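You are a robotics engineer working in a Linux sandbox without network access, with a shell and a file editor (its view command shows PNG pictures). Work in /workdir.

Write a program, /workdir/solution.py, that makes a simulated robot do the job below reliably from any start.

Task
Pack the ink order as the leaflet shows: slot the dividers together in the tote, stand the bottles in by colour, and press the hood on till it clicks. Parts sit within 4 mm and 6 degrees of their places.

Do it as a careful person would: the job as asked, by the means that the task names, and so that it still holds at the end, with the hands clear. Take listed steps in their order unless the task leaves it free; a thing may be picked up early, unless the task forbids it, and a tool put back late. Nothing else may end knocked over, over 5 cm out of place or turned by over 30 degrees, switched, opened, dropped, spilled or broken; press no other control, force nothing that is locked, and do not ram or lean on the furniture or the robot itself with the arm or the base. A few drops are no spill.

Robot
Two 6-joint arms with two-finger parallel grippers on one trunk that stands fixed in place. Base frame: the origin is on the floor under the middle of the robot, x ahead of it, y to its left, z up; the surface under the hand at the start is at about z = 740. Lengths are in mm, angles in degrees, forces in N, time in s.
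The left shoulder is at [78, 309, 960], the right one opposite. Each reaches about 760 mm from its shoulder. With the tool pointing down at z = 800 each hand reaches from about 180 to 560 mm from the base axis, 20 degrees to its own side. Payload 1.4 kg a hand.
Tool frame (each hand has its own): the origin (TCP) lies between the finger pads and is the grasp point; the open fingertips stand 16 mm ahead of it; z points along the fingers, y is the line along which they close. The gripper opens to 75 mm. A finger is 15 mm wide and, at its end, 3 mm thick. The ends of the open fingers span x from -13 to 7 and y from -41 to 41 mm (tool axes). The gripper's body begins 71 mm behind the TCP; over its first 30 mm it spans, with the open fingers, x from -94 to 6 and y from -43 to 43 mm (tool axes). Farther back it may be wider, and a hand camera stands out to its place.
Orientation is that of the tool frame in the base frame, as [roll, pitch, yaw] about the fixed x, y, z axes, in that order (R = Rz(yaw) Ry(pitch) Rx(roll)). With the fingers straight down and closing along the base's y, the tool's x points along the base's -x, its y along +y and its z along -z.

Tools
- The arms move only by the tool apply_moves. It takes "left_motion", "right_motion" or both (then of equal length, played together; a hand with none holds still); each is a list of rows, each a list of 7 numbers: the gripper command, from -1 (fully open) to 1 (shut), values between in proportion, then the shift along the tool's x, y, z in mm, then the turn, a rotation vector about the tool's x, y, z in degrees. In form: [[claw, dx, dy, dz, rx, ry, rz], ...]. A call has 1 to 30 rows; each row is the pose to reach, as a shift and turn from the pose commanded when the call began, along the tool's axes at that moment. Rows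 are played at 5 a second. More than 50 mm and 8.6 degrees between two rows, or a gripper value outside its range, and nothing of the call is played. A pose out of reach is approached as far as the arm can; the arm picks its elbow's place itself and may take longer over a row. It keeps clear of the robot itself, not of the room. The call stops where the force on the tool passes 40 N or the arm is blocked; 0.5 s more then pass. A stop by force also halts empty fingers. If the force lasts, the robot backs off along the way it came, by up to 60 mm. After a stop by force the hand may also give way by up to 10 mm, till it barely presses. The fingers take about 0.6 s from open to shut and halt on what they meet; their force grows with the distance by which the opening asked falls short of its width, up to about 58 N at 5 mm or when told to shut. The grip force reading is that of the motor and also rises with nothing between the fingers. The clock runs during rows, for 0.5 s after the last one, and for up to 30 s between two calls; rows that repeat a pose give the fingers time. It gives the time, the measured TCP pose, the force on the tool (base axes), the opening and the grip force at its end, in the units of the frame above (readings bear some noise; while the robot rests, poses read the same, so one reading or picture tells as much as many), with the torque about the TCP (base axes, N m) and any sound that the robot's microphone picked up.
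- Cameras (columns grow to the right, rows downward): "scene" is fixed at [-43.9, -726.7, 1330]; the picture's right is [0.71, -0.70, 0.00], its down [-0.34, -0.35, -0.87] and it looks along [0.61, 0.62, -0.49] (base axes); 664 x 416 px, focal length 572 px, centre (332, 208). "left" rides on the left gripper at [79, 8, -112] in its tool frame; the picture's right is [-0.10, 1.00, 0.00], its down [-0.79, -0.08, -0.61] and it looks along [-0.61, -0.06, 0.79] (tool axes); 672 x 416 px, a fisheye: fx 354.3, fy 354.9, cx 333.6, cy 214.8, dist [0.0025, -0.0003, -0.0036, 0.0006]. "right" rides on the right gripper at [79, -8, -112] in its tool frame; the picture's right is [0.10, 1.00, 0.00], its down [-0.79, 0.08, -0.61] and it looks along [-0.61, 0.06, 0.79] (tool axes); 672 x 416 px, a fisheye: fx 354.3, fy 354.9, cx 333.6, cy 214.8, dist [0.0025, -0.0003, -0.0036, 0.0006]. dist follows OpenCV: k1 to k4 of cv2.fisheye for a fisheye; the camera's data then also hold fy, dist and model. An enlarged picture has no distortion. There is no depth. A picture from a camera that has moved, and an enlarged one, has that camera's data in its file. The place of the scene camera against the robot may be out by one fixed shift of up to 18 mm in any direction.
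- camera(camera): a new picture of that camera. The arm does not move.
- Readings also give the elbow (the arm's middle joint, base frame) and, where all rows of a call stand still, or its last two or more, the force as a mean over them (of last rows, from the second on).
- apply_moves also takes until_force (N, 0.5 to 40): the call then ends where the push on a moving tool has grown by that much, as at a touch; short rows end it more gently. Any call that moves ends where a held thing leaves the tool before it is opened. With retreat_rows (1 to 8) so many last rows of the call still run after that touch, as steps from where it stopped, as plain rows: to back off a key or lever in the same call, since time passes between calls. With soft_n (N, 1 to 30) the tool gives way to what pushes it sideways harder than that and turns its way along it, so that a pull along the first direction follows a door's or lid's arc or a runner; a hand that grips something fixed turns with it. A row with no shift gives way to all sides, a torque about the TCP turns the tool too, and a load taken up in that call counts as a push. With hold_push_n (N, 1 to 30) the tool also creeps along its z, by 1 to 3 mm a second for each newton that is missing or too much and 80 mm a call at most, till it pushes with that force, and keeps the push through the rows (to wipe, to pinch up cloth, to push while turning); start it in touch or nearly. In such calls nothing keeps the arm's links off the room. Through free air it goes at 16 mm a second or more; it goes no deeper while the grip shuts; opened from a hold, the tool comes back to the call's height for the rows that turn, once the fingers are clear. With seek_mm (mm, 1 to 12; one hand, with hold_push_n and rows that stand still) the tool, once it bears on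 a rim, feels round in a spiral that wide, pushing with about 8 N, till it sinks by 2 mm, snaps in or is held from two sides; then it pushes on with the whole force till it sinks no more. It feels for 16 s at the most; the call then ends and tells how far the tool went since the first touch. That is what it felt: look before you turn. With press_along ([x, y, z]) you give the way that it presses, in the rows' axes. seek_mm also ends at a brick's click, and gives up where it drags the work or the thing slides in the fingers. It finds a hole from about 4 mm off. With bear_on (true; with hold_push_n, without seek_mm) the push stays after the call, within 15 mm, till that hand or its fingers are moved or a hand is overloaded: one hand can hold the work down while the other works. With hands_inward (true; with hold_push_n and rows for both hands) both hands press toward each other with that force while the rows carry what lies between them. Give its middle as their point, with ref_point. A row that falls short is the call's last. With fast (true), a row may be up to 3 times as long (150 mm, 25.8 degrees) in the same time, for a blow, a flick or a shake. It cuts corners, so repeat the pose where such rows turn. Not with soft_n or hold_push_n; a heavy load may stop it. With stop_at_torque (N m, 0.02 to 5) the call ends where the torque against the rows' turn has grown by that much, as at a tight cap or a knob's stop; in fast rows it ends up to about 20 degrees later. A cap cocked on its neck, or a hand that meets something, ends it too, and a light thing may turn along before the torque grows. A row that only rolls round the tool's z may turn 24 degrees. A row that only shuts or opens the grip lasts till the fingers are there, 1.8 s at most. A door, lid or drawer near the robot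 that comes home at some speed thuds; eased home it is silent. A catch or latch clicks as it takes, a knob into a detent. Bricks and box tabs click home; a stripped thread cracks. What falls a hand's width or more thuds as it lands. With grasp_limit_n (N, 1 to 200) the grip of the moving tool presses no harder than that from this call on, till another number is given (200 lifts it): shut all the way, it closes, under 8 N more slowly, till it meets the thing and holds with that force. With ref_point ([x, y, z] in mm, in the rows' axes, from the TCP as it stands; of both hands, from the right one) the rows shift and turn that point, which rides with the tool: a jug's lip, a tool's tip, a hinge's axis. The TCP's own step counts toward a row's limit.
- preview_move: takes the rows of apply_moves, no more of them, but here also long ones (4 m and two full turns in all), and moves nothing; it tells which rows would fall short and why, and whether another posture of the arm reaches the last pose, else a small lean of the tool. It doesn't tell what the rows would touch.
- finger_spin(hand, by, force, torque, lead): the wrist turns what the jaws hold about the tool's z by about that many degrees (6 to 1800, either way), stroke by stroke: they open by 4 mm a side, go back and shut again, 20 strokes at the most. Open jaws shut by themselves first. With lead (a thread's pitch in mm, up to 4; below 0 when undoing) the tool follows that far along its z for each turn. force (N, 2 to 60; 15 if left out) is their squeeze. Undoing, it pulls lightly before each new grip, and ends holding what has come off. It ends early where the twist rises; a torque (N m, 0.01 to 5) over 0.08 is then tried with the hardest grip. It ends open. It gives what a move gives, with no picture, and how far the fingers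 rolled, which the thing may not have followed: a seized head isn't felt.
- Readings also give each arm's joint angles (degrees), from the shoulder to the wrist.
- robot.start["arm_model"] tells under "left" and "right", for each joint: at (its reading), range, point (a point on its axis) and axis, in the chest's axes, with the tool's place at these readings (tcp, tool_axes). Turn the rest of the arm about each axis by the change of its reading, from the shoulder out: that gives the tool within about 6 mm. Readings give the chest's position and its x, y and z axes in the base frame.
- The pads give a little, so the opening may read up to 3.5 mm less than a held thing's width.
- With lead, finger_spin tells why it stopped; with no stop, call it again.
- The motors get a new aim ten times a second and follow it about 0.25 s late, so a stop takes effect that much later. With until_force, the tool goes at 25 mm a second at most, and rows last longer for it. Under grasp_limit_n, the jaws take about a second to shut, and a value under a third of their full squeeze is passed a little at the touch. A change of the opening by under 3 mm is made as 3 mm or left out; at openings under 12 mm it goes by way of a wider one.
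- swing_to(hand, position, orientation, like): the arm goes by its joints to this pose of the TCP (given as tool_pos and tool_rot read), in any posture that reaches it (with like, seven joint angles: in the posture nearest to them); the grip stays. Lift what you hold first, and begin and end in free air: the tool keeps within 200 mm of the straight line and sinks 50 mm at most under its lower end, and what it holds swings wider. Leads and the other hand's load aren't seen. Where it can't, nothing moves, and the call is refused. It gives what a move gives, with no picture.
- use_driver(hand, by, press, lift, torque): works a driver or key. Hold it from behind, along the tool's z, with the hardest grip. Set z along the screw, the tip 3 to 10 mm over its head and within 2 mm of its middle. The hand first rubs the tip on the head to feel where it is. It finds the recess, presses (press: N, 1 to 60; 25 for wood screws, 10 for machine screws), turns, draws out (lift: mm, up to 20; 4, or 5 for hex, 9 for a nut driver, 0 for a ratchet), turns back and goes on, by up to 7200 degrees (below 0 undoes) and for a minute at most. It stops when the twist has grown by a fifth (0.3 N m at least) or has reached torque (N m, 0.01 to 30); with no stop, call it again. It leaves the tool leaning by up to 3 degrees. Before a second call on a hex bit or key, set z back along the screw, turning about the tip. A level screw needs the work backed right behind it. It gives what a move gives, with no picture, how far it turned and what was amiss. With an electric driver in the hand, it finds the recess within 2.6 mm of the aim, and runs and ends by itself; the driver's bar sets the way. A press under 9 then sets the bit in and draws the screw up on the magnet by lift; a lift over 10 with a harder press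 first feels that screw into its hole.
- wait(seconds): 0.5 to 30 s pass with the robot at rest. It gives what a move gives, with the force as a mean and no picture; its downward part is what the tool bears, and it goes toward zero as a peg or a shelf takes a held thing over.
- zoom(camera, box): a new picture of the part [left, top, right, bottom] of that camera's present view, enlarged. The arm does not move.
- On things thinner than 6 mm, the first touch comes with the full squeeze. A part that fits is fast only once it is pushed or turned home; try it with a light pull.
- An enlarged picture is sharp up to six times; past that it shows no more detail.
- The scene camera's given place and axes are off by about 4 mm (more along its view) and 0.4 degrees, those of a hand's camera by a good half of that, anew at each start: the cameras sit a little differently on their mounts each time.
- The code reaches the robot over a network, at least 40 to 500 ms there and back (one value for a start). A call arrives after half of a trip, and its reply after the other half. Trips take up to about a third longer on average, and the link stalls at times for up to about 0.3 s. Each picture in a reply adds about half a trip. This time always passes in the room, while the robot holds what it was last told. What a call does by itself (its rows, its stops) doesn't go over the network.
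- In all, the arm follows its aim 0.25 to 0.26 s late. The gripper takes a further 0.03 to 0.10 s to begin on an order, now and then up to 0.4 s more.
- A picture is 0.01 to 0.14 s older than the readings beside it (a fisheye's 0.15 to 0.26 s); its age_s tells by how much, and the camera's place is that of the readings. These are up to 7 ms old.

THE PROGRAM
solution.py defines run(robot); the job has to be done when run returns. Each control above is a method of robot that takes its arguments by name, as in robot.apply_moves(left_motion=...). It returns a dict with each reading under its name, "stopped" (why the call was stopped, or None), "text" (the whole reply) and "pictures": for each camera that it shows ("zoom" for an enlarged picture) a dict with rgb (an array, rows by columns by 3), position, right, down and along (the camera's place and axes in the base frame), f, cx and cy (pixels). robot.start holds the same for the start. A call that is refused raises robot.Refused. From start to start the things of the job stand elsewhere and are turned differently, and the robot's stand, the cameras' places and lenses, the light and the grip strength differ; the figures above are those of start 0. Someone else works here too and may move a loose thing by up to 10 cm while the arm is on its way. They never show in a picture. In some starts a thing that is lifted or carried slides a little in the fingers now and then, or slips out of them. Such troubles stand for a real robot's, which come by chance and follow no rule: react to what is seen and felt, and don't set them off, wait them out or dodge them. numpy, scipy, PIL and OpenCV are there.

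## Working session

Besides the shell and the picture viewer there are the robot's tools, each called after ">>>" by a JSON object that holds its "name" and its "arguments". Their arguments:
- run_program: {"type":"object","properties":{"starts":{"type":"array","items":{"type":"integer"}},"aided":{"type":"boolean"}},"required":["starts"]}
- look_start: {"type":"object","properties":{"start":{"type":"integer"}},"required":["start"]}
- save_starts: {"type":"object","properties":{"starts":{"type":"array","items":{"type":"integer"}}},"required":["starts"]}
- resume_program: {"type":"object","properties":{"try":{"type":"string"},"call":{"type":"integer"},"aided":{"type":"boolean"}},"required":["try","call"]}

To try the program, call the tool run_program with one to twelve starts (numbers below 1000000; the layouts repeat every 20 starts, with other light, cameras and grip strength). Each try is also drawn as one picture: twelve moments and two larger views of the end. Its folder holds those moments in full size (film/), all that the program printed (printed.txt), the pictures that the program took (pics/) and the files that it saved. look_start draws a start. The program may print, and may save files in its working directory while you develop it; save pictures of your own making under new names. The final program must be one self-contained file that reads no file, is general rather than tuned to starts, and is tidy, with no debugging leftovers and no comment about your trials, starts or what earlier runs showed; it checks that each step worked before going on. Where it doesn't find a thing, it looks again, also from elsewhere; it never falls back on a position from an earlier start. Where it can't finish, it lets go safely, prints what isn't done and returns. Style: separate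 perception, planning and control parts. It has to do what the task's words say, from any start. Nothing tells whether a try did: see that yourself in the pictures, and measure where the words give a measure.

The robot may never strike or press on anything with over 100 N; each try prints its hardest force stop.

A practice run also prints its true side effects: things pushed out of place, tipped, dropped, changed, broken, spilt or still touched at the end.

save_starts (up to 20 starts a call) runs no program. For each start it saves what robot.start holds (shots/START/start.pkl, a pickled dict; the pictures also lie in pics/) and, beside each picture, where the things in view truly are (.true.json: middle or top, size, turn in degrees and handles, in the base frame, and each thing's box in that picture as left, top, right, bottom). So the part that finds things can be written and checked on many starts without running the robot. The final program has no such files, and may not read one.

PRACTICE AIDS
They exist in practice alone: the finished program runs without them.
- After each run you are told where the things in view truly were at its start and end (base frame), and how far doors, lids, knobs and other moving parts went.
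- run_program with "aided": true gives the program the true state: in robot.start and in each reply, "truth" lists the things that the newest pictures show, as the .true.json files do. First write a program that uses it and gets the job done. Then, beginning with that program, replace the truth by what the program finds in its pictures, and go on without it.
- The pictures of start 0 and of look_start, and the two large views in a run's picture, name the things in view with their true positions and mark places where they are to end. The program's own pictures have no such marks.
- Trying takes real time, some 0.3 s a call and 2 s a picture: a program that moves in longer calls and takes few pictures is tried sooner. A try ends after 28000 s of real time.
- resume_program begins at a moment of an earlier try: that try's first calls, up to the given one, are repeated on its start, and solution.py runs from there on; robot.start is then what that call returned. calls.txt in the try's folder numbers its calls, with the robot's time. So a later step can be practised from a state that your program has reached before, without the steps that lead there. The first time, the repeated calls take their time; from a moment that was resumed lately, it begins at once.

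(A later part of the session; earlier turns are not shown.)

```bash
cd /workdir && cat src/70* dev/trace.py dev/hood1.py
```

```text
# =============================================================================
# The job.
# =============================================================================

# Places to look from, for the left hand: position beside the tote's foot, heading, lean.
TOTE_VIEW = ([-65, 115, 240], -20, 20)
RACK_VIEW = ([-55, 260, 240], 0, 20)
WATCH = {LONG: ([-160, 130, 200], -35, 45), SHORT: ([-70, 225, 235], -60, 50)}
HOOD_WATCH = [([-160, 130, 250], -35, 45), ([-70, 225, 250], -60, 50)]
# The same in the base frame.
PARKED = ([370, 340, 990], 0, 10)
BOTTLE_VIEWS = [([410, 340, 1000], 0, 14), ([520, 340, 985], 0, 22), ([440, 450, 1000], -25, 20),
                ([440, 200, 1000], 15, 20)]
HOVER, ENTRY, THROUGH = 6.0, 7.0, 2.0     # heights at a gate: to aim from, to go to, to count as in
CELLS = {BLACK: [(0, y * PITCH, TOTE_FLOOR) for y in (-1.5, -0.5, 0.5, 1.5)],
         BLUE: [(x * PITCH, y * PITCH, TOTE_FLOOR) for x in (-1, 1) for y in (-0.5, 0.5)],
         RED: [(x * PITCH, y * PITCH, TOTE_FLOOR) for x in (-1, 1) for y in (-1.5, 1.5)]}


class Job:
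    def __init__(self, robot):
        calibration = Calibration({side: Linkage(robot.start, side) for side in ("left", "right")})
        self.left, self.right = (Hand(robot, side, calibration) for side in ("left", "right"))
        self.left.partner, self.right.partner = self.right, self.left
        self.scene = Scene(calibration, {"left": self.left, "right": self.right})
        self.tote = self.scene.tote

    # ---- moving about ----

    def travel(self, hand, tool, pivot=(0, 0, 0)):
        joints, _ = within_reach(hand, tool, apply(tool, pivot))
        if joints is None:
            raise Failure(f"the {hand.side} hand cannot reach there")
        if np.abs(joints - hand.joints).max() > 2 and hand.follow(free_path(self.scene, hand, joints)):
            raise Failure(f"the {hand.side} hand met something on its way")

    def stand(self, hand, place, origin=(0, 0, 0)):
        """Go to a place given for the left hand; the right one goes to its mirror image."""
        (x, y, z), heading, lean = place
        side = 1 if hand is self.left else -1
        self.travel(hand, pose(np.add(origin, [x, side * y, z]), tool_rotation(side * heading, lean)))

    def stand_by_tote(self, hand, place):
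        self.stand(hand, place, self.tote.frame[:3, 3])

    def rise(self, hand, height, pivot=(0, 0, 0)):
        hand.follow(straight_path(hand, shifted(hand.frame, height * UP), pivot=pivot))

    def steer(self, hand, locate, goal, tolerances, rounds):
        """Creep until the tool is at goal(), which locate() brings up to date.  Tells whether it is."""
        for attempt in range(rounds + 1):
            locate()

            def miss(joints):
                return offset(goal(), hand.tool_at(joints)) / tolerances

            if np.abs(miss(hand.joints)).max() <= 1:
                return True
            if attempt == rounds or not hand.creep(miss):
                return False

    def grasp(self, hand, thing):
        hand.set_opening(0)
        thing.move_to(thing.frame, hand)
        hand.load = thing
        hand.trail.unsettle(0.25)

    def release(self, hand, opening, holder):
        hand.load.move_to(hand.load.frame, holder)
        hand.load = None
        hand.set_opening(opening)
        hand.trail.unsettle(0.25)

    # ---- putting things into the tote ----

    def height_over(self, thing, gate):
        return apply(thing.frame, gate.key)[2] - apply(self.tote.frame @ gate.goal, gate.key)[2]

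    def enter(self, hand, locate, gate):
        """Lower the load through a gate.  Tells whether it went in.

        Only the shoulder moves on the way in, so the place where the load will cross the
        gate's level is known beforehand; the other joints set that place while it hovers.
        """
        load, patience, pushes = hand.load, 0, 0
        for _ in range(24):
            rider, target = load.place @ pose(gate.key), self.tote.frame @ gate.goal @ pose(gate.key)
            level, height = target[2, 3], self.height_over(load, gate)

            def miss(joints):
                errors = offset(target, hand.tool_at(hand.lowered(joints, rider, level)) @ rider)
                errors[2] = (hand.tool_at(joints) @ rider)[2, 3] - level - HOVER
                return errors / gate.tolerances

            def lower(to):
                hand.step(hand.lowered(hand.joints, rider, level + to) - hand.joints, touching=height < 2 or to < 0)

            aligned = np.abs(np.delete(miss(hand.joints), 2)).max() <= 1 + 0.1 * patience
            if height < -THROUGH:
                return True
            if height < 2 and (pushes >= 2 or not pushes and not aligned):
                lower(HOVER + 2)
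                patience, pushes = 0, 0
            elif height < 2 or aligned and height < 3 * HOVER or patience >= 6 or not hand.creep(miss):
                lower(-ENTRY)
                pushes += 1
            else:
                patience, pushes = patience + 1, 0
            locate()
        return False

    def feel_through(self, hand, locate, gate):
        """Lead the load along a gate's way; the soft wrist lets it slide along what it meets."""
        tools = [self.tote.frame @ frame @ inverse(hand.load.place) for frame in gate.way]
        hand.follow(straight_path(hand, *tools, step=2.5), touching=True)
        locate()
        return self.height_over(hand.load, gate) < -THROUGH

    def hover(self, hand, gate, height):
        """Carry the load to some height over a gate."""
        self.travel(hand, shifted(self.tote.frame @ gate.goal, height * UP) @ inverse(hand.load.place),
                    apply(hand.load.place, gate.key))

    def insert(self, hand, locate, gates):
        """Pass the load through its gates, beginning anew where one is missed."""
        for _ in range(4):
            locate()
            if all((self.feel_through if gate.way else self.enter)(hand, locate, gate) for gate in gates):
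                return
            start = shifted(self.tote.frame @ gates[0].goal, 2 * HOVER * UP)
            hand.follow(straight_path(hand, start @ inverse(hand.load.place)), touching=True)
        raise Failure(f"the {hand.load.name} did not go in")

    def sink(self, hand, locate, goal, level_at):
        """Take the load down to a pose, in line with it from some height on.  Tells whether it is there."""
        for overshoot in (3, 7, 12):
            frame = self.tote.frame @ goal
            height = min(level_at, hand.load.frame[2, 3] - frame[2, 3])
            tools = [shifted(frame, h * UP) @ inverse(hand.load.place) for h in (height, -overshoot)]
            hand.follow(straight_path(hand, *tools, step=4.0), touching=True)
            if self.seated(locate(), goal):
                return True
        return False

    def seated(self, frame, seat):
        errors = offset(self.tote.frame @ seat, frame)
        return np.abs(errors[:2]).max() < 4 and errors[2] < 2 and np.abs(errors[3:5]).max() < 3.5

    # ---- finding things ----

    def survey(self):
        scene = self.scene
        self.travel(self.right, pose([470, -130, 980], tool_rotation(25, 20)))
        view = self.right.look()
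        scene.fix_on_fingers(self.right, view)
        scene.fix_on_tote(self.right, view)
        self.survey_bottles()
        self.stand_by_tote(self.right, WATCH[LONG])
        scene.fix_on_tote(self.right, self.right.look())
        self.stand_by_tote(self.left, TOTE_VIEW)
        view = self.left.look()
        scene.fix_on_fingers(self.left, view)
        scene.fix_on_tote(self.left, view)
        self.stand_by_tote(self.left, RACK_VIEW)
        if not scene.find_rack(self.left, self.left.look()):
            raise Failure("the rack was not found")
        self.stand(self.left, ([480, 450, 980], 15, 20))
        if not scene.find_hood(self.left, self.left.look()):
            raise Failure("the hood was not found")

    def survey_bottles(self):
        for place in BOTTLE_VIEWS:
            self.stand(self.right, place)
            view = self.right.look()
            self.scene.fix_on_tote(self.right, view)
            self.scene.find_bottles(self.right, view)
            if sum(thing.colour in CELLS for thing in self.scene.things) == 12:
                return

    def watch(self, watcher, thing, guesses=None):
        """Measure a thing against the tote, both in one picture."""
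        points = np.vstack([apply(t.frame, t.body.corners) for t in (self.tote, thing)])
        view = watcher.look(points)
        if not (self.scene.fix_on_tote(watcher, view)
                and self.scene.measure(watcher, view, thing, [3, 3, 3, 1.5, 1.5, 1.5], 0.25, guesses, 0 if guesses else 4)):
            raise Failure(f"the {thing.name} could not be seen at the tote")
        return thing.frame

    # ---- dividers ----

    def take_divider(self, divider, plan):
        hand, scene = plan.hand, self.scene
        divider.move_to(plan.source, scene.rack)

        def locate():
            if not scene.measure(hand, hand.look(), scene.rack, [2, 2, 1, 0.3, 0.3, 1]):
                raise Failure("the rack was not found")

        def above(height):
            return lambda: shifted(divider.frame @ plan.grip, height * UP)

        hand.claw = 1 - 2 * DIVIDER_OPENING / FULL_OPENING
        self.travel(hand, above(55)())
        self.steer(hand, locate, above(34), [4, 2, 4, 2, 2, 2], 3)
        self.steer(hand, locate, above(0), [2.5, 1.5, 2.5, 1.2, 1.5, 1.2], 3)
        self.grasp(hand, divider)
        self.rise(hand, 35)

    def set_divider(self, divider, plan, seat, length):
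        hand, watcher = plan.hand, plan.hand.partner
        if (self.tote.frame @ seat)[:3, 0] @ plan.goal[:3, 0] < 0:
            seat = seat @ upright([0, 0, 0], 180)
        _, _, height, roll, _, _ = offset(self.tote.frame @ seat, plan.goal)
        gates = divider_gates(seat, length, roll)

        def locate():
            return self.watch(watcher, divider)

        self.hover(hand, gates[0], 3 * HOVER)
        self.scene.fix_on_tote(hand, hand.look())
        self.stand_by_tote(watcher, WATCH[length])
        self.insert(hand, locate, gates)
        if height < 40:
            self.sink(hand, locate, shifted(seat, height * UP), TOTE_RIM - TOTE_FLOOR - 20 - height)
        if abs(roll) > 5:
            self.right_up(hand, seat)
        else:
            self.release(hand, DIVIDER_OPENING, self.tote)
        self.rise(hand, max(45 - height, 30))
        self.settle(divider, watcher, seat, length)

    def right_up(self, hand, seat):
        """Let a leaning divider go, and push it upright with the finger that it leans on."""
        across = (self.tote.frame @ seat)[:3, 1]
        gap = across @ ((self.tote.frame @ seat)[:3, 3] - hand.frame[:3, 3])
        self.release(hand, 12, self.tote)
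        hand.follow(straight_path(hand, shifted(hand.frame, (gap + 4.5 * np.sign(gap)) * across), step=2.0), touching=True)

    def settle(self, divider, watcher, seat, length):
        """See that a divider stands on the tote's floor; push it down if it does not."""
        for _ in range(4):
            guesses = [shifted(self.tote.frame @ seat, height * UP) for height in range(0, 50, 9)]
            if self.seated(self.watch(watcher, divider, guesses + [divider.frame]), seat):
                divider.place = seat
                return
            raised = np.sign(divider.frame[2, 0]) * (abs(divider.frame[2, 0]) > 0.03)
            along = 68 * raised or (20 if length == LONG else 0)
            top = [along, 0, DIVIDER_HEIGHT]
            self.press(divider, top, 10)
            self.stand(watcher.partner, PARKED)
            self.stand_by_tote(watcher, WATCH[length])
        raise Failure(f"the {divider.name} does not stand on the tote's floor")

    def press(self, thing, point, most):
        """Bear on a point of a thing with the shut fingertips, up to a force.  Tells whether it clicked."""
        hand, tool = plan_press(self.scene, apply(thing.frame, point))
        self.stand(hand.partner, PARKED)
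        hand.claw = 1.0
        self.travel(hand, shifted(tool, 25 * UP))
        self.steer(hand, lambda: self.scene.fix_on_tote(hand, hand.look()), lambda: shifted(tool, 6 * UP),
                   [1.5, 1.5, 3, 3, 3, 3], 4)
        hand.follow(straight_path(hand, shifted(tool, -4 * UP), step=3.0), touching=True)
        clicked = False
        for force in np.arange(6, most + 1, 4):
            posture = hand.joints_for(shifted(tool, (apply(hand.frame, FINGERTIP) - apply(tool, FINGERTIP)) * UP))[0]
            stopped = hand.push(posture, force)
            clicked = "click" in hand.reply["text"]
            if clicked or stopped:
                break
        hand.push(hand.joints, 0)
        self.rise(hand, 40)
        return clicked

    def pack_divider(self, seat, length):
        waiting = [d for d in self.scene.dividers if d.holder is self.scene.rack and d.body is DIVIDERS[length]]
        plan = plan_divider(self.scene, waiting, seat, length)
        if plan.hand is None:
            raise Failure(f"no way was found to put a {waiting[0].name} in")
        if plan.hand is self.right:
            self.stand(self.left, ([330, 480, 1000], 20, 10))
        else:
            self.stand_by_tote(self.right, WATCH[length])
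        self.take_divider(plan.thing, plan)
        self.set_divider(plan.thing, plan, seat, length)

    # ---- bottles ----

    def take_bottle(self, bottle, plan):
        hand, scene = plan.hand, self.scene

        def locate():
            if not scene.measure(hand, hand.look(), bottle, [3, 3, 1, 0.3, 0.3, 0.1], 0.35):
                raise Failure(f"the {bottle.name} was not where it had been")

        def above(height):
            return lambda: pose(bottle.frame[:3, 3] + height * UP, plan.source[:3, :3]) @ plan.grip

        bottle.move_to(plan.source)
        hand.claw = 1 - 2 * BOTTLE_OPENING / FULL_OPENING
        self.travel(hand, above(45)())
        self.steer(hand, locate, above(40), [9, 9, 12, 4, 4, 4], 2)
        hand.follow(straight_path(hand, above(28)(), above(0)()))
        self.steer(hand, locate, above(0), [3, 2.5, 2.5, 2, 2.5, 4], 3)
        self.grasp(hand, bottle)
        self.rise(hand, BOTTLE_HEIGHT + 15, bottle.place[:3, 3])

    def see_held(self, hand):
        """Measure the load and the tote in the hand's own picture."""
        view = hand.look()
        self.scene.fix_on_tote(hand, view)
        if hand.opening < 10:
            raise Failure(f"the {hand.load.name} has slipped out")
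        self.scene.measure(hand, view, hand.load, [1.5, 1.5, 1.5, 1, 1, 0.1], 0.3)
        return hand.load.frame

    def set_bottle(self, bottle, plan, cell):
        hand = plan.hand
        seat = upright(cell, yaw_of(inverse(self.tote.frame) @ plan.goal))
        gates = bottle_gates(seat)
        self.hover(hand, gates[0], 42)
        self.insert(hand, lambda: self.see_held(hand), gates)
        if not self.sink(hand, lambda: self.see_held(hand), seat, 55):
            raise Failure(f"the {bottle.name} did not go down in its cell")
        self.release(hand, BOTTLE_OPENING - 4, self.tote)
        bottle.place = seat
        self.rise(hand, 45)

    def stand_bottle(self, bottle, plan):
        """Set a bottle down on the table."""
        hand = plan.hand
        self.travel(hand, shifted(plan.goal, 30 * UP) @ inverse(bottle.place), bottle.place[:3, 3])
        self.see_held(hand)
        hand.follow(straight_path(hand, shifted(plan.goal, -4 * UP) @ inverse(bottle.place), step=3.0), touching=True)
        self.release(hand, BOTTLE_OPENING, None)
        bottle.move_to(pose([*bottle.frame[:2, 3], TABLE]))
        self.rise(hand, 45)

    def pack_bottles(self, colour):
        cells = list(CELLS[colour])
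        while cells:
            plan, cell = plan_bottle(self.scene, self.scene.loose_bottles([colour]), cells)
            if plan.hand is None:
                raise Failure(f"no way was found to put a {COLOUR_NAMES[colour]} bottle in")
            self.stand(plan.hand.partner, PARKED)
            self.take_bottle(plan.thing, plan)
            if cell is None:
                self.stand_bottle(plan.thing, plan)
            else:
                self.set_bottle(plan.thing, plan, cell)
                cells.remove(cell)

    # ---- hood ----

    def take_hood(self, hood, plan):
        hand, scene = plan.hand, self.scene

        def locate():
            if not scene.measure(hand, hand.look(), hood, [2, 2, 1, 0.3, 0.3, 1], 0.3, body=HANDLE):
                raise Failure("the hood was not where it had been")
            hood.move_to(pose(apply(hood.frame, HANDLE_CENTRE) - HANDLE_CENTRE, plan.source[:3, :3]))

        def above(height):
            return lambda: shifted(hood.frame @ plan.grip, height * UP)

        hood.move_to(plan.source)
        hand.claw = 1 - 2 * HOOD_OPENING / FULL_OPENING
        self.travel(hand, above(60)())
        self.steer(hand, locate, above(55), [12, 9, 15, 4, 4, 4], 2)
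        hand.follow(straight_path(hand, above(30)(), above(5)()))
        self.steer(hand, locate, above(0), [3, 3, 2, 2, 2, 2], 3)
        self.grasp(hand, hood)
        self.rise(hand, 110)

    def set_hood(self, hood, plan):
        hand, watcher = plan.hand, plan.hand.partner
        seat = inverse(self.tote.frame) @ plan.goal

        def room(gates):
            frames = np.array([gates[0].goal, *gates[1].way])
            return hand.joints_for(self.tote.frame @ frames @ inverse(hood.place))[1].min()

        gates = max((hood_gates(seat, corner) for corner in itertools.product((-1, 1), repeat=2)), key=room)
        self.hover(hand, gates[0], 65)
        for place in HOOD_WATCH:
            self.stand_by_tote(watcher, place)
            self.watch(watcher, hood)
        self.hover(hand, gates[0], 3 * HOVER)
        self.insert(hand, lambda: self.watch(watcher, hood), gates)
        self.release(hand, HOOD_OPENING, self.tote)
        self.rise(hand, 45)

    def press_hood(self, hood):
        top = np.add(HANDLE_CENTRE, HANDLE_SIZE[2] * UP)
        return self.press(hood, top, 38)

    def do(self):
        self.survey()
        for x in (PITCH / 2, -PITCH / 2):
            self.pack_divider(upright([x, 0, TOTE_FLOOR], -90), LONG)
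        for y in (-PITCH, 0, PITCH):
            self.pack_divider(upright([0, y, TOTE_FLOOR]), SHORT)
        self.stand(self.left, PARKED)
        self.survey_bottles()
        for colour in CELLS:
            self.pack_bottles(colour)


def run(robot):
    try:
        Job(robot).do()
    except Failure as failure:
        print("Not finished:", failure)


# ---------------- development layer ----------------
import time as _time, traceback as _tb, pickle as _pk
np.set_printoptions(precision=1, suppress=True, linewidth=200)
_S = dict(view=None, n=0, pic=0, t=0, truth=None, calls=0)
_LOG = open("log.txt", "w")
def _p(*a):
    print(*a, file=_LOG, flush=True)
def _f(v, d=1):
    return "[" + " ".join(f"{x:.{d}f}" for x in np.ravel(v)) + "]"
def _pz(T):
    return _f(np.r_[T[:3, 3], turn_of(T)])
def _overlay(view, placed, tag):
    im = view.rgb[:, :, ::-1]
    if _S.get("oview") is not view:
        _S["oview"], _S["oim"] = view, np.clip(255 * (im / np.percentile(im, 98)) ** 0.8, 0, 255).astype(np.uint8).copy()
        cv2.putText(_S["oim"], str(_S["pic"]), (3, 18), 0, .6, (0, 255, 255), 1, cv2.LINE_AA)
    im = _S["oim"]
    e = EdgeSet(view, placed, 0, 1.5, 4.0); sup = e.support(placed[0][1])
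    for p, q in zip(e.pixels, sup):
        cv2.circle(im, tuple(int(round(x)) for x in p * 8), 9, (0, 255, 0) if q > .25 else (0, 0, 255), -1, cv2.LINE_AA, 3)
    cv2.imwrite(f"o{_S['pic']:03d}.jpg", im, [cv2.IMWRITE_JPEG_QUALITY, 88])
def _wrap(owner, name):
    def deco(fn):
        old = owner[name] if isinstance(owner, dict) else getattr(owner, name)
        new = lambda *a, **k: fn(old, *a, **k)
        if isinstance(owner, dict): owner[name] = new
        else: setattr(owner, name, new)
    return deco
_EV = []
_NAMES = {id(HOOD): "hood", id(HANDLE): "handle", **{id(b): "div" for b in DIVIDERS.values()}, **{id(b): "bottle" for b in BOTTLES.values()}}
@_wrap(globals(), "find_body")
def _(old, view, body, expected, spread, others=(), *a, **k):
    t = _time.process_time(); fit = old(view, body, expected, spread, others, *a, **k)
    _p(f"      fit {_NAMES.get(id(body), 'tote' if body.radius > 150 else 'rack')} s{fit.support:.2f} n{fit.points} d{_f(offset(expected, fit.frame))} {_time.process_time() - t:.1f}s")
    _overlay(view, [(body, fit.frame), *others], "")
    return fit
@_wrap(Hand, "look")
def _(old, self, *a, **k):
    view = old(self, *a, **k); _S["pic"] += 1; _S["calls"] += 1
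    _EV.append(("look", self.side, _S["t"], self.joints))
    _p(f"    look {self.side} pic{_S['pic']} f{view.focal[0]:.0f}")
    return view
@_wrap(Hand, "_take")
def _(old, self, reply):
    old(self, reply); _S["t"] = reply.get("t", 0); _S["calls"] += reply is not _S.get('last'); _S['last'] = reply
@_wrap(Hand, "_play")
def _(old, self, aims, **k):
    before = self.joints; stopped = old(self, aims, **k)
    _EV.append(("play", self.side, _S["t"], before, np.array(aims), self.joints, self.reply[self.side + "_joint angles"], self.force, stopped, self.load and self.load.name))
    snd = [l for l in self.reply["text"].split("\n") if any(w in l.lower() for w in ("sound", "heard", "reach", "click", "thud"))]
    _p(f"    play {self.side} c{_S['calls']} t{_S['t']:.0f} n{len(aims)} dq{_f(self.joints - before, 2)} lag{_f(aims[-1] - self.joints, 2)} b{self.joints[2] - self.linkage.zero[2]:.0f} z{self.frame[2, 3] - TABLE:.1f} F{_f(self.force, 0)} w{self.opening:.1f}", stopped or "", *snd)
    return stopped
@_wrap(Hand, "step")
def _(old, self, change, *a, **k):
    before = self.joints; r = old(self, change, *a, **k)
    _EV.append(("step", self.side, change, self.joints - before, a, k, self.joints[2] - self.linkage.zero[2], self.load and self.load.name))
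    _p(f"   step want{_f(change, 2)} got{_f(self.joints - before, 2)}")
    return r
@_wrap(Job, "enter")
def _(old, self, hand, locate, gate):
    def show():
        t = self.tote.frame @ gate.goal @ pose(gate.key); rider = hand.load.place @ pose(gate.key)
        e = offset(t, hand.tool_at(hand.lowered(hand.joints, rider, t[2, 3])) @ rider); e[2] = (hand.frame @ rider)[2, 3] - t[2, 3]
        _p(f"  gate{_f(gate.key, 0)} land{_f(e)}")
    def loc():
        r = locate(); show(); return r
    show(); r = old(self, hand, loc, gate); _p("  enter", r)
    return r
@_wrap(Job, "feel_through")
def _(old, self, hand, locate, gate):
    r = old(self, hand, locate, gate); _p("  feel", r, _f(offset(self.tote.frame @ gate.goal @ pose(gate.key), hand.load.frame @ pose(gate.key)))); return r
@_wrap(Job, "seated")
def _(old, self, frame, seat):
    r = old(self, frame, seat); _p("  seated", r, _f(offset(self.tote.frame @ seat, frame))); return r
@_wrap(Hand, "push")
def _(old, self, joints, force):
    r = old(self, joints, force); _p(f"  push {force} tip{_f(apply(inverse(self.calibration.tote()) @ self.frame, FINGERTIP))} F{_f(self.force)} dq{_f(self.joints - joints)}", [k for k in self.reply if not k.startswith(("left", "right", "chest"))] if force == 0 else ""); return r
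@_wrap(Job, "watch")
def _(old, self, watcher, thing, *a, **k):
    r = old(self, watcher, thing, *a, **k)
    if thing is self.scene.hood: _p("  hood", _f(offset(self.tote.frame @ HOOD_SEAT, thing.frame)), "in hand", _pz(thing.place))
    return r
@_wrap(Job, "steer")
def _(old, self, hand, locate, goal, *a, **k):
    r = old(self, hand, locate, goal, *a, **k)
    _p(f"  steer {r} left{_f(offset(hand.frame, goal()))}")
    return r
def _plan(r):
    return f"{r.thing.name} {r.hand.side} g{r.grip[0, 3]:.0f} lean{angle_between(r.grip[:3, 2], -UP):.0f} cost{r.cost:.0f} from{_f(r.source[:2, 3], 0)} to{_f(r.goal[:3, 3], 0)} tilt{angle_between(r.goal[:3, 2], UP):.0f}" if r.hand else "none"
@_wrap(globals(), "plan_divider")
def _(old, *a, **k):
    r = old(*a, **k); _p(" plan", _plan(r)); return r
@_wrap(globals(), "plan_bottle")
def _(old, *a, **k):
    r = old(*a, **k); _p(" plan", _plan(r[0]), r[1]); return r
@_wrap(Scene, "find_bottles")
def _(old, self, *a, **k):
    r = old(self, *a, **k); _p("  bottles", *[b.name[:3] + _f(b.frame[:2, 3], 0) for b in self.loose_bottles()], len(self.loose_bottles())); return r
def _step(name):
    @_wrap(Job, name)
    def _(old, self, *a, **k):
        _p(f"== {name}", *[getattr(x, "name", x) for x in a if isinstance(x, (int, str, Thing))], f"call {_S['calls']} t {_S['t']:.0f}")
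        r = old(self, *a, **k)
        for x in a:
            if isinstance(x, Thing): _p(f"== {name} done: {x.name} in tote frame", _pz(inverse(self.tote.frame) @ x.frame), "base", _f(x.frame[:3, 3]))
        return r
for _n in ("survey", "take_divider", "set_divider", "take_bottle", "set_bottle", "stand_bottle", "press", "right_up", "take_hood", "set_hood"):
    _step(_n)
_run = run
def run(robot):
    try:
        _run(robot)
    except Exception:
        _p(_tb.format_exc()); print(_tb.format_exc()[-600:])
    _pk.dump(_EV, open("ev.pkl", "wb"))
    print("calls", _S["calls"], "t", _S["t"], "cpu", round(_time.process_time()))


def _do(self):
    self.survey()
    sc = self.scene; hood = sc.hood; plan = plan_hood(sc); hand = plan.hand; w = hand.partner
    _p(" plan", _plan(plan))
    self.stand(w, PARKED)
    _r = self.rise
    self.rise = lambda h, z, *a: _r(h, 150 if z == 110 else z, *a)
    self.take_hood(hood, plan)
    self.set_hood(hood, plan)
    self.watch(w, hood)
    self.press_hood(hood)
    self.stand(self.left, PARKED)
    for pl in HOOD_WATCH:
        self.stand_by_tote(w, pl); self.watch(w, hood)
Job.do = _do
```

View /workdir/tmp/b.png

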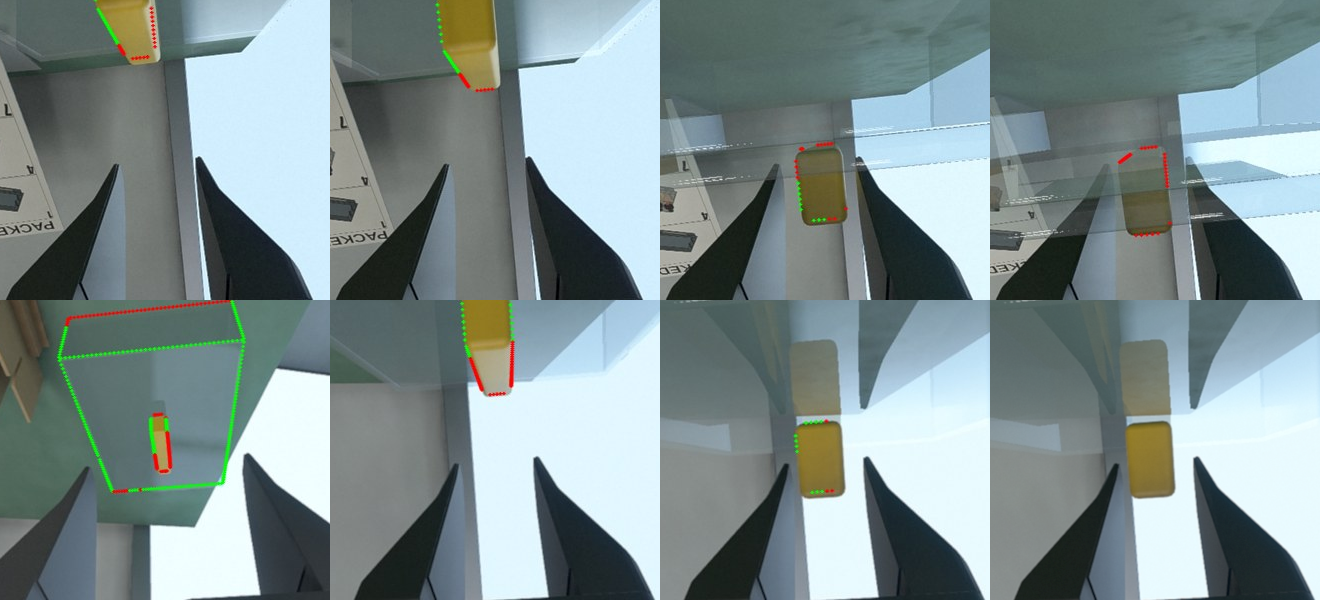

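```bash
cd /workdir; cat runs/020_start9/log.txt | tail -40; cat dev/ov.py dev/sum.sh
```

```text
      fit bottle s0.73 n119 d[4.3 -2.5 -2.4 -0.0 -0.3 -0.2] 0.0s
      fit bottle s0.42 n94 d[2.9 0.6 -3.4 0.1 -0.2 -0.0] 0.0s
      fit bottle s0.77 n120 d[8.0 -5.0 -4.8 0.3 -0.2 -0.2] 0.0s
      fit bottle s0.74 n116 d[6.2 -3.7 -3.3 -0.2 0.1 -0.2] 0.0s
      fit bottle s0.61 n129 d[1.3 -5.0 -3.0 -0.3 -0.1 -0.3] 0.0s
      fit bottle s0.17 n149 d[-0.0 0.4 0.1 0.0 -0.1 0.0] 0.0s
      fit bottle s0.20 n98 d[-0.4 -1.2 -0.4 0.0 0.0 -0.1] 0.0s
      fit bottle s0.05 n85 d[-1.3 2.7 -0.3 0.0 0.0 0.2] 0.0s
      fit bottle s0.12 n89 d[-3.2 1.2 -1.0 0.0 -0.0 0.0] 0.0s
  bottles blu[515 -176] bla[511 -341] bla[362 -276] red[592 -182] red[466 -457] red[571 -260] bla[416 -349] red[500 -262] blu[347 -115] blu[580 -433] bla[642 -260] blu[381 -433] 12
    play right c12 t31 n19 dq[10.07 -29.02 53.72 -51.49 -16.48 -35.54] lag[0.20 -0.60 0.47 -0.54 -0.28 -0.35] b117 z200.9 F[1 0 1] w75.0 
    look right pic6 f301
      fit tote s0.61 n1261 d[-3.3 -1.0 -2.5 0.2 -0.2 0.5] 0.1s
    play left c14 t37 n25 dq[54.31 26.31 -35.90 -9.64 1.19 33.79] lag[0.42 0.99 -1.17 -0.22 0.44 0.41] b51 z237.6 F[-1 0 -1] w75.0 
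    look left pic7 f301
      fit tote s0.63 n1183 d[-14.9 16.9 -16.9 2.8 5.3 -1.3] 0.5s
    play left c16 t41 n12 dq[-18.82 -0.85 1.24 5.87 0.96 1.33] lag[-0.51 -0.48 -0.56 0.76 -0.12 -0.16] b52 z237.8 F[2 -1 0] w75.0 
    look left pic8 f301
      fit rack s0.65 n1228 d[3.1 -11.3 -2.9 0.1 0.2 0.8] 0.5s
    play left c18 t46 n15 dq[-28.23 5.61 -8.44 3.02 -4.99 -12.77] lag[-0.13 0.69 -0.75 0.34 -0.19 -0.28] b44 z237.3 F[-1 -2 0] w75.0 
    look left pic9 f301
      fit hood s0.61 n357 d[6.1 1.7 -1.2 0.3 0.3 1.3] 0.2s
 plan hood left g0 lean65 cost45 from[521 414] to[538 -17 789] tilt0
    play right c20 t50 n17 dq[-31.34 18.93 -38.98 54.82 5.81 -0.71] lag[-0.39 0.84 -1.17 0.92 0.34 -0.14] b78 z246.9 F[-1 1 -0] w75.0 
== take_hood hood call 20 t 50
    play left c21 t56 n28 dq[1.90 -14.12 67.52 -97.87 -13.20 -3.03] lag[0.16 -0.73 0.26 -0.36 -0.44 -0.43] b111 z144.3 F[2 1 0] w36.0 
    look left pic10 f301
      fit handle s0.51 n94 d[-3.0 -6.2 -8.4 -0.4 2.0 -2.1] 0.0s
    play left c23 t58 n4 dq[0.54 2.23 -0.15 -1.42 0.51 0.24] lag[0.35 0.60 0.05 -0.02 0.14 0.15] b111 z132.1 F[-1 -0 -0] w36.0 
   step want[0.62 1.98 -0.00 -1.06 0.45 0.16] got[0.54 2.23 -0.15 -1.42 0.51 0.24]
    look left pic11 f301
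      fit handle s0.46 n53 d[-4.2 2.3 3.0 -0.0 -0.2 -0.5] 0.3s
  steer True left[1.2 1.0 -6.6 -0.2 -0.8 0.0]
    play left c25 t61 n7 dq[-0.32 9.14 3.69 -13.11 0.01 0.06] lag[-0.41 0.42 0.59 -0.63 -0.64 -0.18] b115 z81.0 F[-0 -0 1] w36.0 
    look left pic12 f301
      fit handle s0.33 n25 d[4.2 2.9 1.7 -0.0 -0.7 0.1] 0.2s
    play left c27 t63 n5 dq[-0.01 1.36 -0.09 -2.74 0.37 -0.03] lag[-0.02 0.53 0.01 -0.16 0.22 -0.08] b114 z79.9 F[1 0 1] w36.0 
   step want[-0.00 1.15 -0.00 -2.54 0.45 -0.00] got[-0.01 1.36 -0.09 -2.74 0.37 -0.03]
    look left pic13 f301
      fit handle s0.04 n40 d[-2.6 -0.5 1.2 -0.0 -0.1 0.2] 0.2s
import sys,cv2,glob,numpy as np
# ov.py run cols scale idx... : montage of overlay pictures (prefix r for raw)
d='/workdir/runs/'+sys.argv[1];cols=int(sys.argv[2]);s=float(sys.argv[3]);ims=[]
zs=sorted(glob.glob(d+'/pics/*_zoom.png'),key=lambda f:int(f.split('/')[-1].split('_')[0]))
for a in sys.argv[4:]:
    im=None if a[0]=='r' else cv2.imread(f'{d}/o{int(a):03d}.jpg')
    if im is None:
        i=int(a.lstrip('r'));im=cv2.imread(zs[i-1]).astype(np.float32);im=np.clip(255*(im/np.percentile(im,98))**.8,0,255).astype(np.uint8);cv2.putText(im,str(i),(3,18),0,.6,(0,255,255),1)
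    ims.append(cv2.resize(im,(int(672*s),int(672*s)),interpolation=cv2.INTER_AREA))
while len(ims)%cols: ims.append(ims[0]*0)
cv2.imwrite('/workdir/tmp/a.png',np.vstack([np.hstack(ims[i:i+cols]) for i in range(0,len(ims),cols)]))
#!/bin/bash
# sum.sh NNN : one line per start
for d in /workdir/runs/$1_start*; do echo "$(basename $d) picks $(grep -c '^== take_.* call' $d/log.txt) presses $(grep -c '^== press' $d/log.txt) feelF $(grep -c 'feel False' $d/log.txt) enterF $(grep -c 'enter False' $d/log.txt) seatF $(grep -c 'seated False' $d/log.txt) steerF $(grep -c 'steer False' $d/log.txt) | $(grep -v '^calls' $d/printed.txt | head -3 | tr '\n' ' ' | cut -c1-150) $(grep '^calls' $d/printed.txt)"; grep -n "stopped" $d/log.txt | sed 's/dq.*\] b/b/' | cut -c1-170; done
```

```bash
cd /workdir && cat dev/dl.py | head -60; ls runs/020_start9 runs/020_start9/pics | head -60; tail -22 runs/020_start1/log.txt; cat tmp/lw.py tmp/f4.py
```

```text
import glob,json,pickle,sys,time
for _f in sorted(glob.glob('/workdir/src/[0-9]*.py')):
    exec(compile(open(_f).read(),_f,'exec'),globals())
np.set_printoptions(precision=2,suppress=True,linewidth=170)
def load(run,i):
    f=glob.glob(f'/workdir/runs/{run}*/pics/{i:03d}_*.png')[0]
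    p=json.load(open(f[:-4]+'.json'));p['rgb']=cv2.imread(f)[:,:,::-1]
    return View(p)
def draw(view,placed,idx=(0,),s=1,gain=None):
    im=view.rgb[:,:,::-1]
    im=np.clip(255*(im/np.percentile(im,98))**0.8,0,255).astype(np.uint8)
    im=cv2.resize(im,None,fx=s,fy=s,interpolation=cv2.INTER_CUBIC)
    for i in idx:
        e=EdgeSet(view,placed,i,1.5,3.0); sup=e.support(placed[i][1])
        for p,q in zip(e.pixels,sup):
            cv2.circle(im,tuple(int(round(x)) for x in ((p+.5)*s-.5)*8),int(8*(1 if s==1 else 1.3)),(0,255,0) if q>.25 else (0,0,255),-1,cv2.LINE_AA,3)
    return im
def tile(ims,cols,out='/workdir/tmp/a.png',scale=1):
    H=max(i.shape[0] for i in ims);W=max(i.shape[1] for i in ims)
    ims=[np.pad(i,((0,H-i.shape[0]),(0,W-i.shape[1]),(0,0))) for i in ims]
    while len(ims)%cols: ims.append(ims[0]*0)
    im=np.vstack([np.hstack(ims[i:i+cols]) for i in range(0,len(ims),cols)])
    if scale!=1: im=cv2.resize(im,None,fx=scale,fy=scale,interpolation=cv2.INTER_AREA)
    cv2.imwrite(out,im)
def mount(side):
    s=1 if side=='left' else -1
    return pose([79,8*s,-112],nearest_rotation([[-.1*s,1,0],[-.79,-.08*s,-.61],[-.61,-.06*s,.79]]))
def label(im,t):
    cv2.putText(im,t,(3,18),0,.55,(0,255,255),1,cv2.LINE_AA);return im
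def calibrate(make,P,fixed,groups,iters=6,verbose=True):
    """groups: list of [views, frame, others]; refines P and frames"""
    keys=[k for k in P if k not in fixed]
    for it in range(iters):
        B=make(**P);Bs=[make(**{**P,k:P[k]+.001}) for k in keys]
        n=len(keys)+6*len(groups);H=np.eye(n)*1e-2;g=np.zeros(n)
        for gi,(vs,T,oth) in enumerate(groups):
            eye=inverse(T)[:3,3];O=B.outline(eye,2.0001)[0]
            if isinstance(B,RoundBody):
                from scipy.spatial import cKDTree
                dO=[]
                for b in Bs:
                    o=b.outline(eye,2.0001)[0];d=o[cKDTree(o).query(O)[1]]-O;d[np.linalg.norm(d,axis=1)>.01]=0;dO.append(d*1000)
            else:
                corners=lambda b:np.vstack([s.corners for s in b.solids]);C=corners(B);E=[];o=0
                for s in B.solids:
                    for e in s.edges: E.append([o+np.argmin(np.abs(s.corners-p).sum(1)) for p in e])
                    o+=len(s.corners)
                E=np.array(E);A=C[E[:,0]];D=C[E[:,1]]-A;dC=[(corners(b)-C)*1000 for b in Bs]
            for v in vs:
                e=EdgeSet(v,[(B,T),*oth],0,3.5 if it<iters/2 else 1.2,2.0001)
                if len(e.points)<10: continue
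                gaps,w=e.pull(T,1.5 if it<iters/3 else .6 if it<iters*2/3 else .25);now=e.moved(T);p0=e.points.copy()
                if isinstance(B,RoundBody):
                    j=cKDTree(O).query(p0)[1];dP=[d[j] for d in dO]
                else:
                    lam=np.clip(((p0[:,None]-A)*D).sum(2)/(D*D).sum(1),0,1);d=np.linalg.norm(A+lam[...,None]*D-p0[:,None],axis=2);j=d.argmin(1);l=lam[np.arange(len(j)),j][:,None]
                    dP=[(1-l)*d[E[j,0]]+l*d[E[j,1]] for d in dC]
                J=np.zeros((n,len(gaps)))
                for ki in range(len(keys)):
                    e.points=p0+.01*dP[ki];J[ki]=(e.moved(T)-now)/.01
runs/020_start9:
calls.txt
ev.pkl
film
film.png
log.txt
o001.jpg
o002.jpg
o003.jpg
o004.jpg
o005.jpg
o006.jpg
o007.jpg
o008.jpg
o009.jpg
o010.jpg
o011.jpg
o012.jpg
o013.jpg
pics
printed.txt
solution.py

runs/020_start9/pics:
000_left.json
000_left.png
000_right.json
000_right.png
000_scene.json
000_scene.png
003_zoom.json
003_zoom.png
005_zoom.json
005_zoom.png
008_zoom.json
008_zoom.png
010_zoom.json
010_zoom.png
013_zoom.json
013_zoom.png
016_zoom.json
016_zoom.png
019_zoom.json
019_zoom.png
021_zoom.json
021_zoom.png
024_zoom.json
024_zoom.png
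028_zoom.json
028_zoom.png
030_zoom.json
030_zoom.png
032_zoom.json
032_zoom.png
035_zoom.json
035_zoom.png
    play right c12 t31 n19 dq[8.58 -24.38 50.46 -52.03 -17.41 -37.45] lag[0.20 -0.69 0.68 -0.75 -0.65 -0.41] b116 z201.6 F[1 0 1] w75.0 
    look right pic6 f301
      fit tote s0.71 n1258 d[-0.4 0.9 5.7 0.4 0.1 0.0] 0.1s
    play left c14 t35 n13 dq[-6.26 21.01 -32.14 -8.34 2.41 -25.99] lag[-0.18 0.46 -0.17 -0.39 0.37 -0.58] b42 z238.4 F[0 -0 1] w75.0 
    look left pic7 f301
      fit tote s0.61 n1043 d[-2.4 -10.0 10.3 -1.8 -1.6 0.3] 0.5s
    play left c16 t38 n11 dq[-17.78 -12.34 18.33 -7.91 -0.16 1.70] lag[-0.32 -1.37 0.91 -0.57 -0.48 0.55] b60 z238.6 F[3 0 1] w75.0 
    look left pic8 f301
      fit rack s0.67 n1217 d[-6.4 -4.3 -1.4 -0.4 -0.2 7.1] 0.6s
    play left c18 t43 n15 dq[-26.82 4.23 -6.12 2.13 -4.24 -11.21] lag[-0.22 0.39 -0.34 0.37 -0.26 -0.10] b54 z237.5 F[-1 -1 0] w75.0 
    look left pic9 f301
      fit hood s0.48 n354 d[23.3 6.6 -3.1 -0.3 0.8 14.1] 0.5s
 plan hood left g0 lean60 cost30 from[618 473] to[542 -9 789] tilt0
    play right c20 t48 n18 dq[-31.25 17.16 -38.21 56.11 6.05 2.32] lag[-0.31 0.52 -0.75 0.37 0.39 0.28] b78 z247.6 F[-1 0 -1] w75.0 
== take_hood hood call 20 t 48
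    play left c21 t53 n23 dq[1.77 7.37 29.87 -76.59 -2.20 3.12] lag[0.22 0.70 0.43 -0.74 0.13 0.43] b84 z141.3 F[-0 -0 1] w36.0 
    look left pic10 f301
      fit handle s0.35 n53 d[0.8 0.0 2.9 0.3 -0.4 -0.2] 0.4s
  steer True left[-0.2 2.5 3.0 -0.6 -0.2 0.0]
    play left c23 t56 n7 dq[-0.18 6.70 1.69 -8.34 0.77 0.04] lag[-0.02 0.87 0.55 -1.07 0.21 -0.15] b86 z90.7 F[1 -1 0] w36.0 
    look left pic11 f301
      fit handle s0.61 n14 d[6.6 0.2 -2.9 0.1 0.0 -0.1] 0.2s
import sys;sys.path.insert(0,'/workdir/dev');sys.path.insert(0,'/workdir/tmp')
from t10 import *
LAY={**pickle.load(open('/workdir/tmp/lay0.pkl','rb')),**pickle.load(open('/workdir/tmp/lay1.pkl','rb'))}
COL=dict(black=BLACK,blue=BLUE,red=RED)
def world(s,bottles=True):
    r,C,H,sc=setup(s);l=LAY[s];t=np.array(l['tote'])
    C.state[24:26]=[585.5 if s==19 else 534.5,round((t[1]+10)/50)*50-10 if s!=14 else 36]
    sc.rack=sc.add(Thing('rack',RACK,RACK_HULL,l['rack']))
    for n,p in zip(RACK_LENGTHS,RACK_PLACES): sc.dividers.append(sc.add(Thing('div',DIVIDERS[n],DIVIDERS[n],p,sc.rack)))
    sc.hood=sc.add(Thing('hood',HOOD,HOOD,l['hood']))
    for c,xy in l['bottles']+l.get('extra',[]) if bottles else []: sc.add(Thing(c,BOTTLES[COL[c]],BOTTLE_HULL,pose([*xy,740]),colour=COL[c]))
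    for k,h in H.items(): h._set(pose([300,400 if k=='left' else -400,1050],tool_rotation(0,0)))
    return C,H,sc
from lw import *
for s in range(20):
    C,H,sc=world(s,False)
    for d in sc.dividers: sc.things.remove(d)
    p=plan_hood(sc)
    if p.hand is None: print(s,'NONE');continue
    j=[p.hand.joints_for(f@p.grip) for f in (p.source,p.goal,shifted(p.goal,75*UP))]
    print(s,p.hand.side,p.grip[0,3],'lean %.0f c%.0f'%(angle_between(p.grip[:3,2],-UP),p.cost),sc.hood.frame[:2,3].round(),round(yaw_of(p.source)),round(yaw_of(p.goal)),*[(a.round().astype(int),round(float(b))) for a,b in j[:2]],round(float(j[2][1])))
    h,t=plan_press(sc,apply(sc.tote.frame,[0,0,140]));print('    press',h.side,'lean %.0f'%angle_between(t[:3,2],-UP),h.joints_for(t)[0].round())
```

```bash
cd /workdir && export OMP_NUM_THREADS=1; python dev/ov.py 020_start9 3 0.66 r9 r10 r11 && cp tmp/a.png tmp/a1.png && python dev/ov.py 020_start1 3 0.66 r9 r10 r11 && python -c "
import cv2,numpy as np
cv2.imwrite('tmp/a.png',np.vstack([cv2.imread('tmp/a1.png'),cv2.imread('tmp/a.png')]))"
```

```text
(no output)
```

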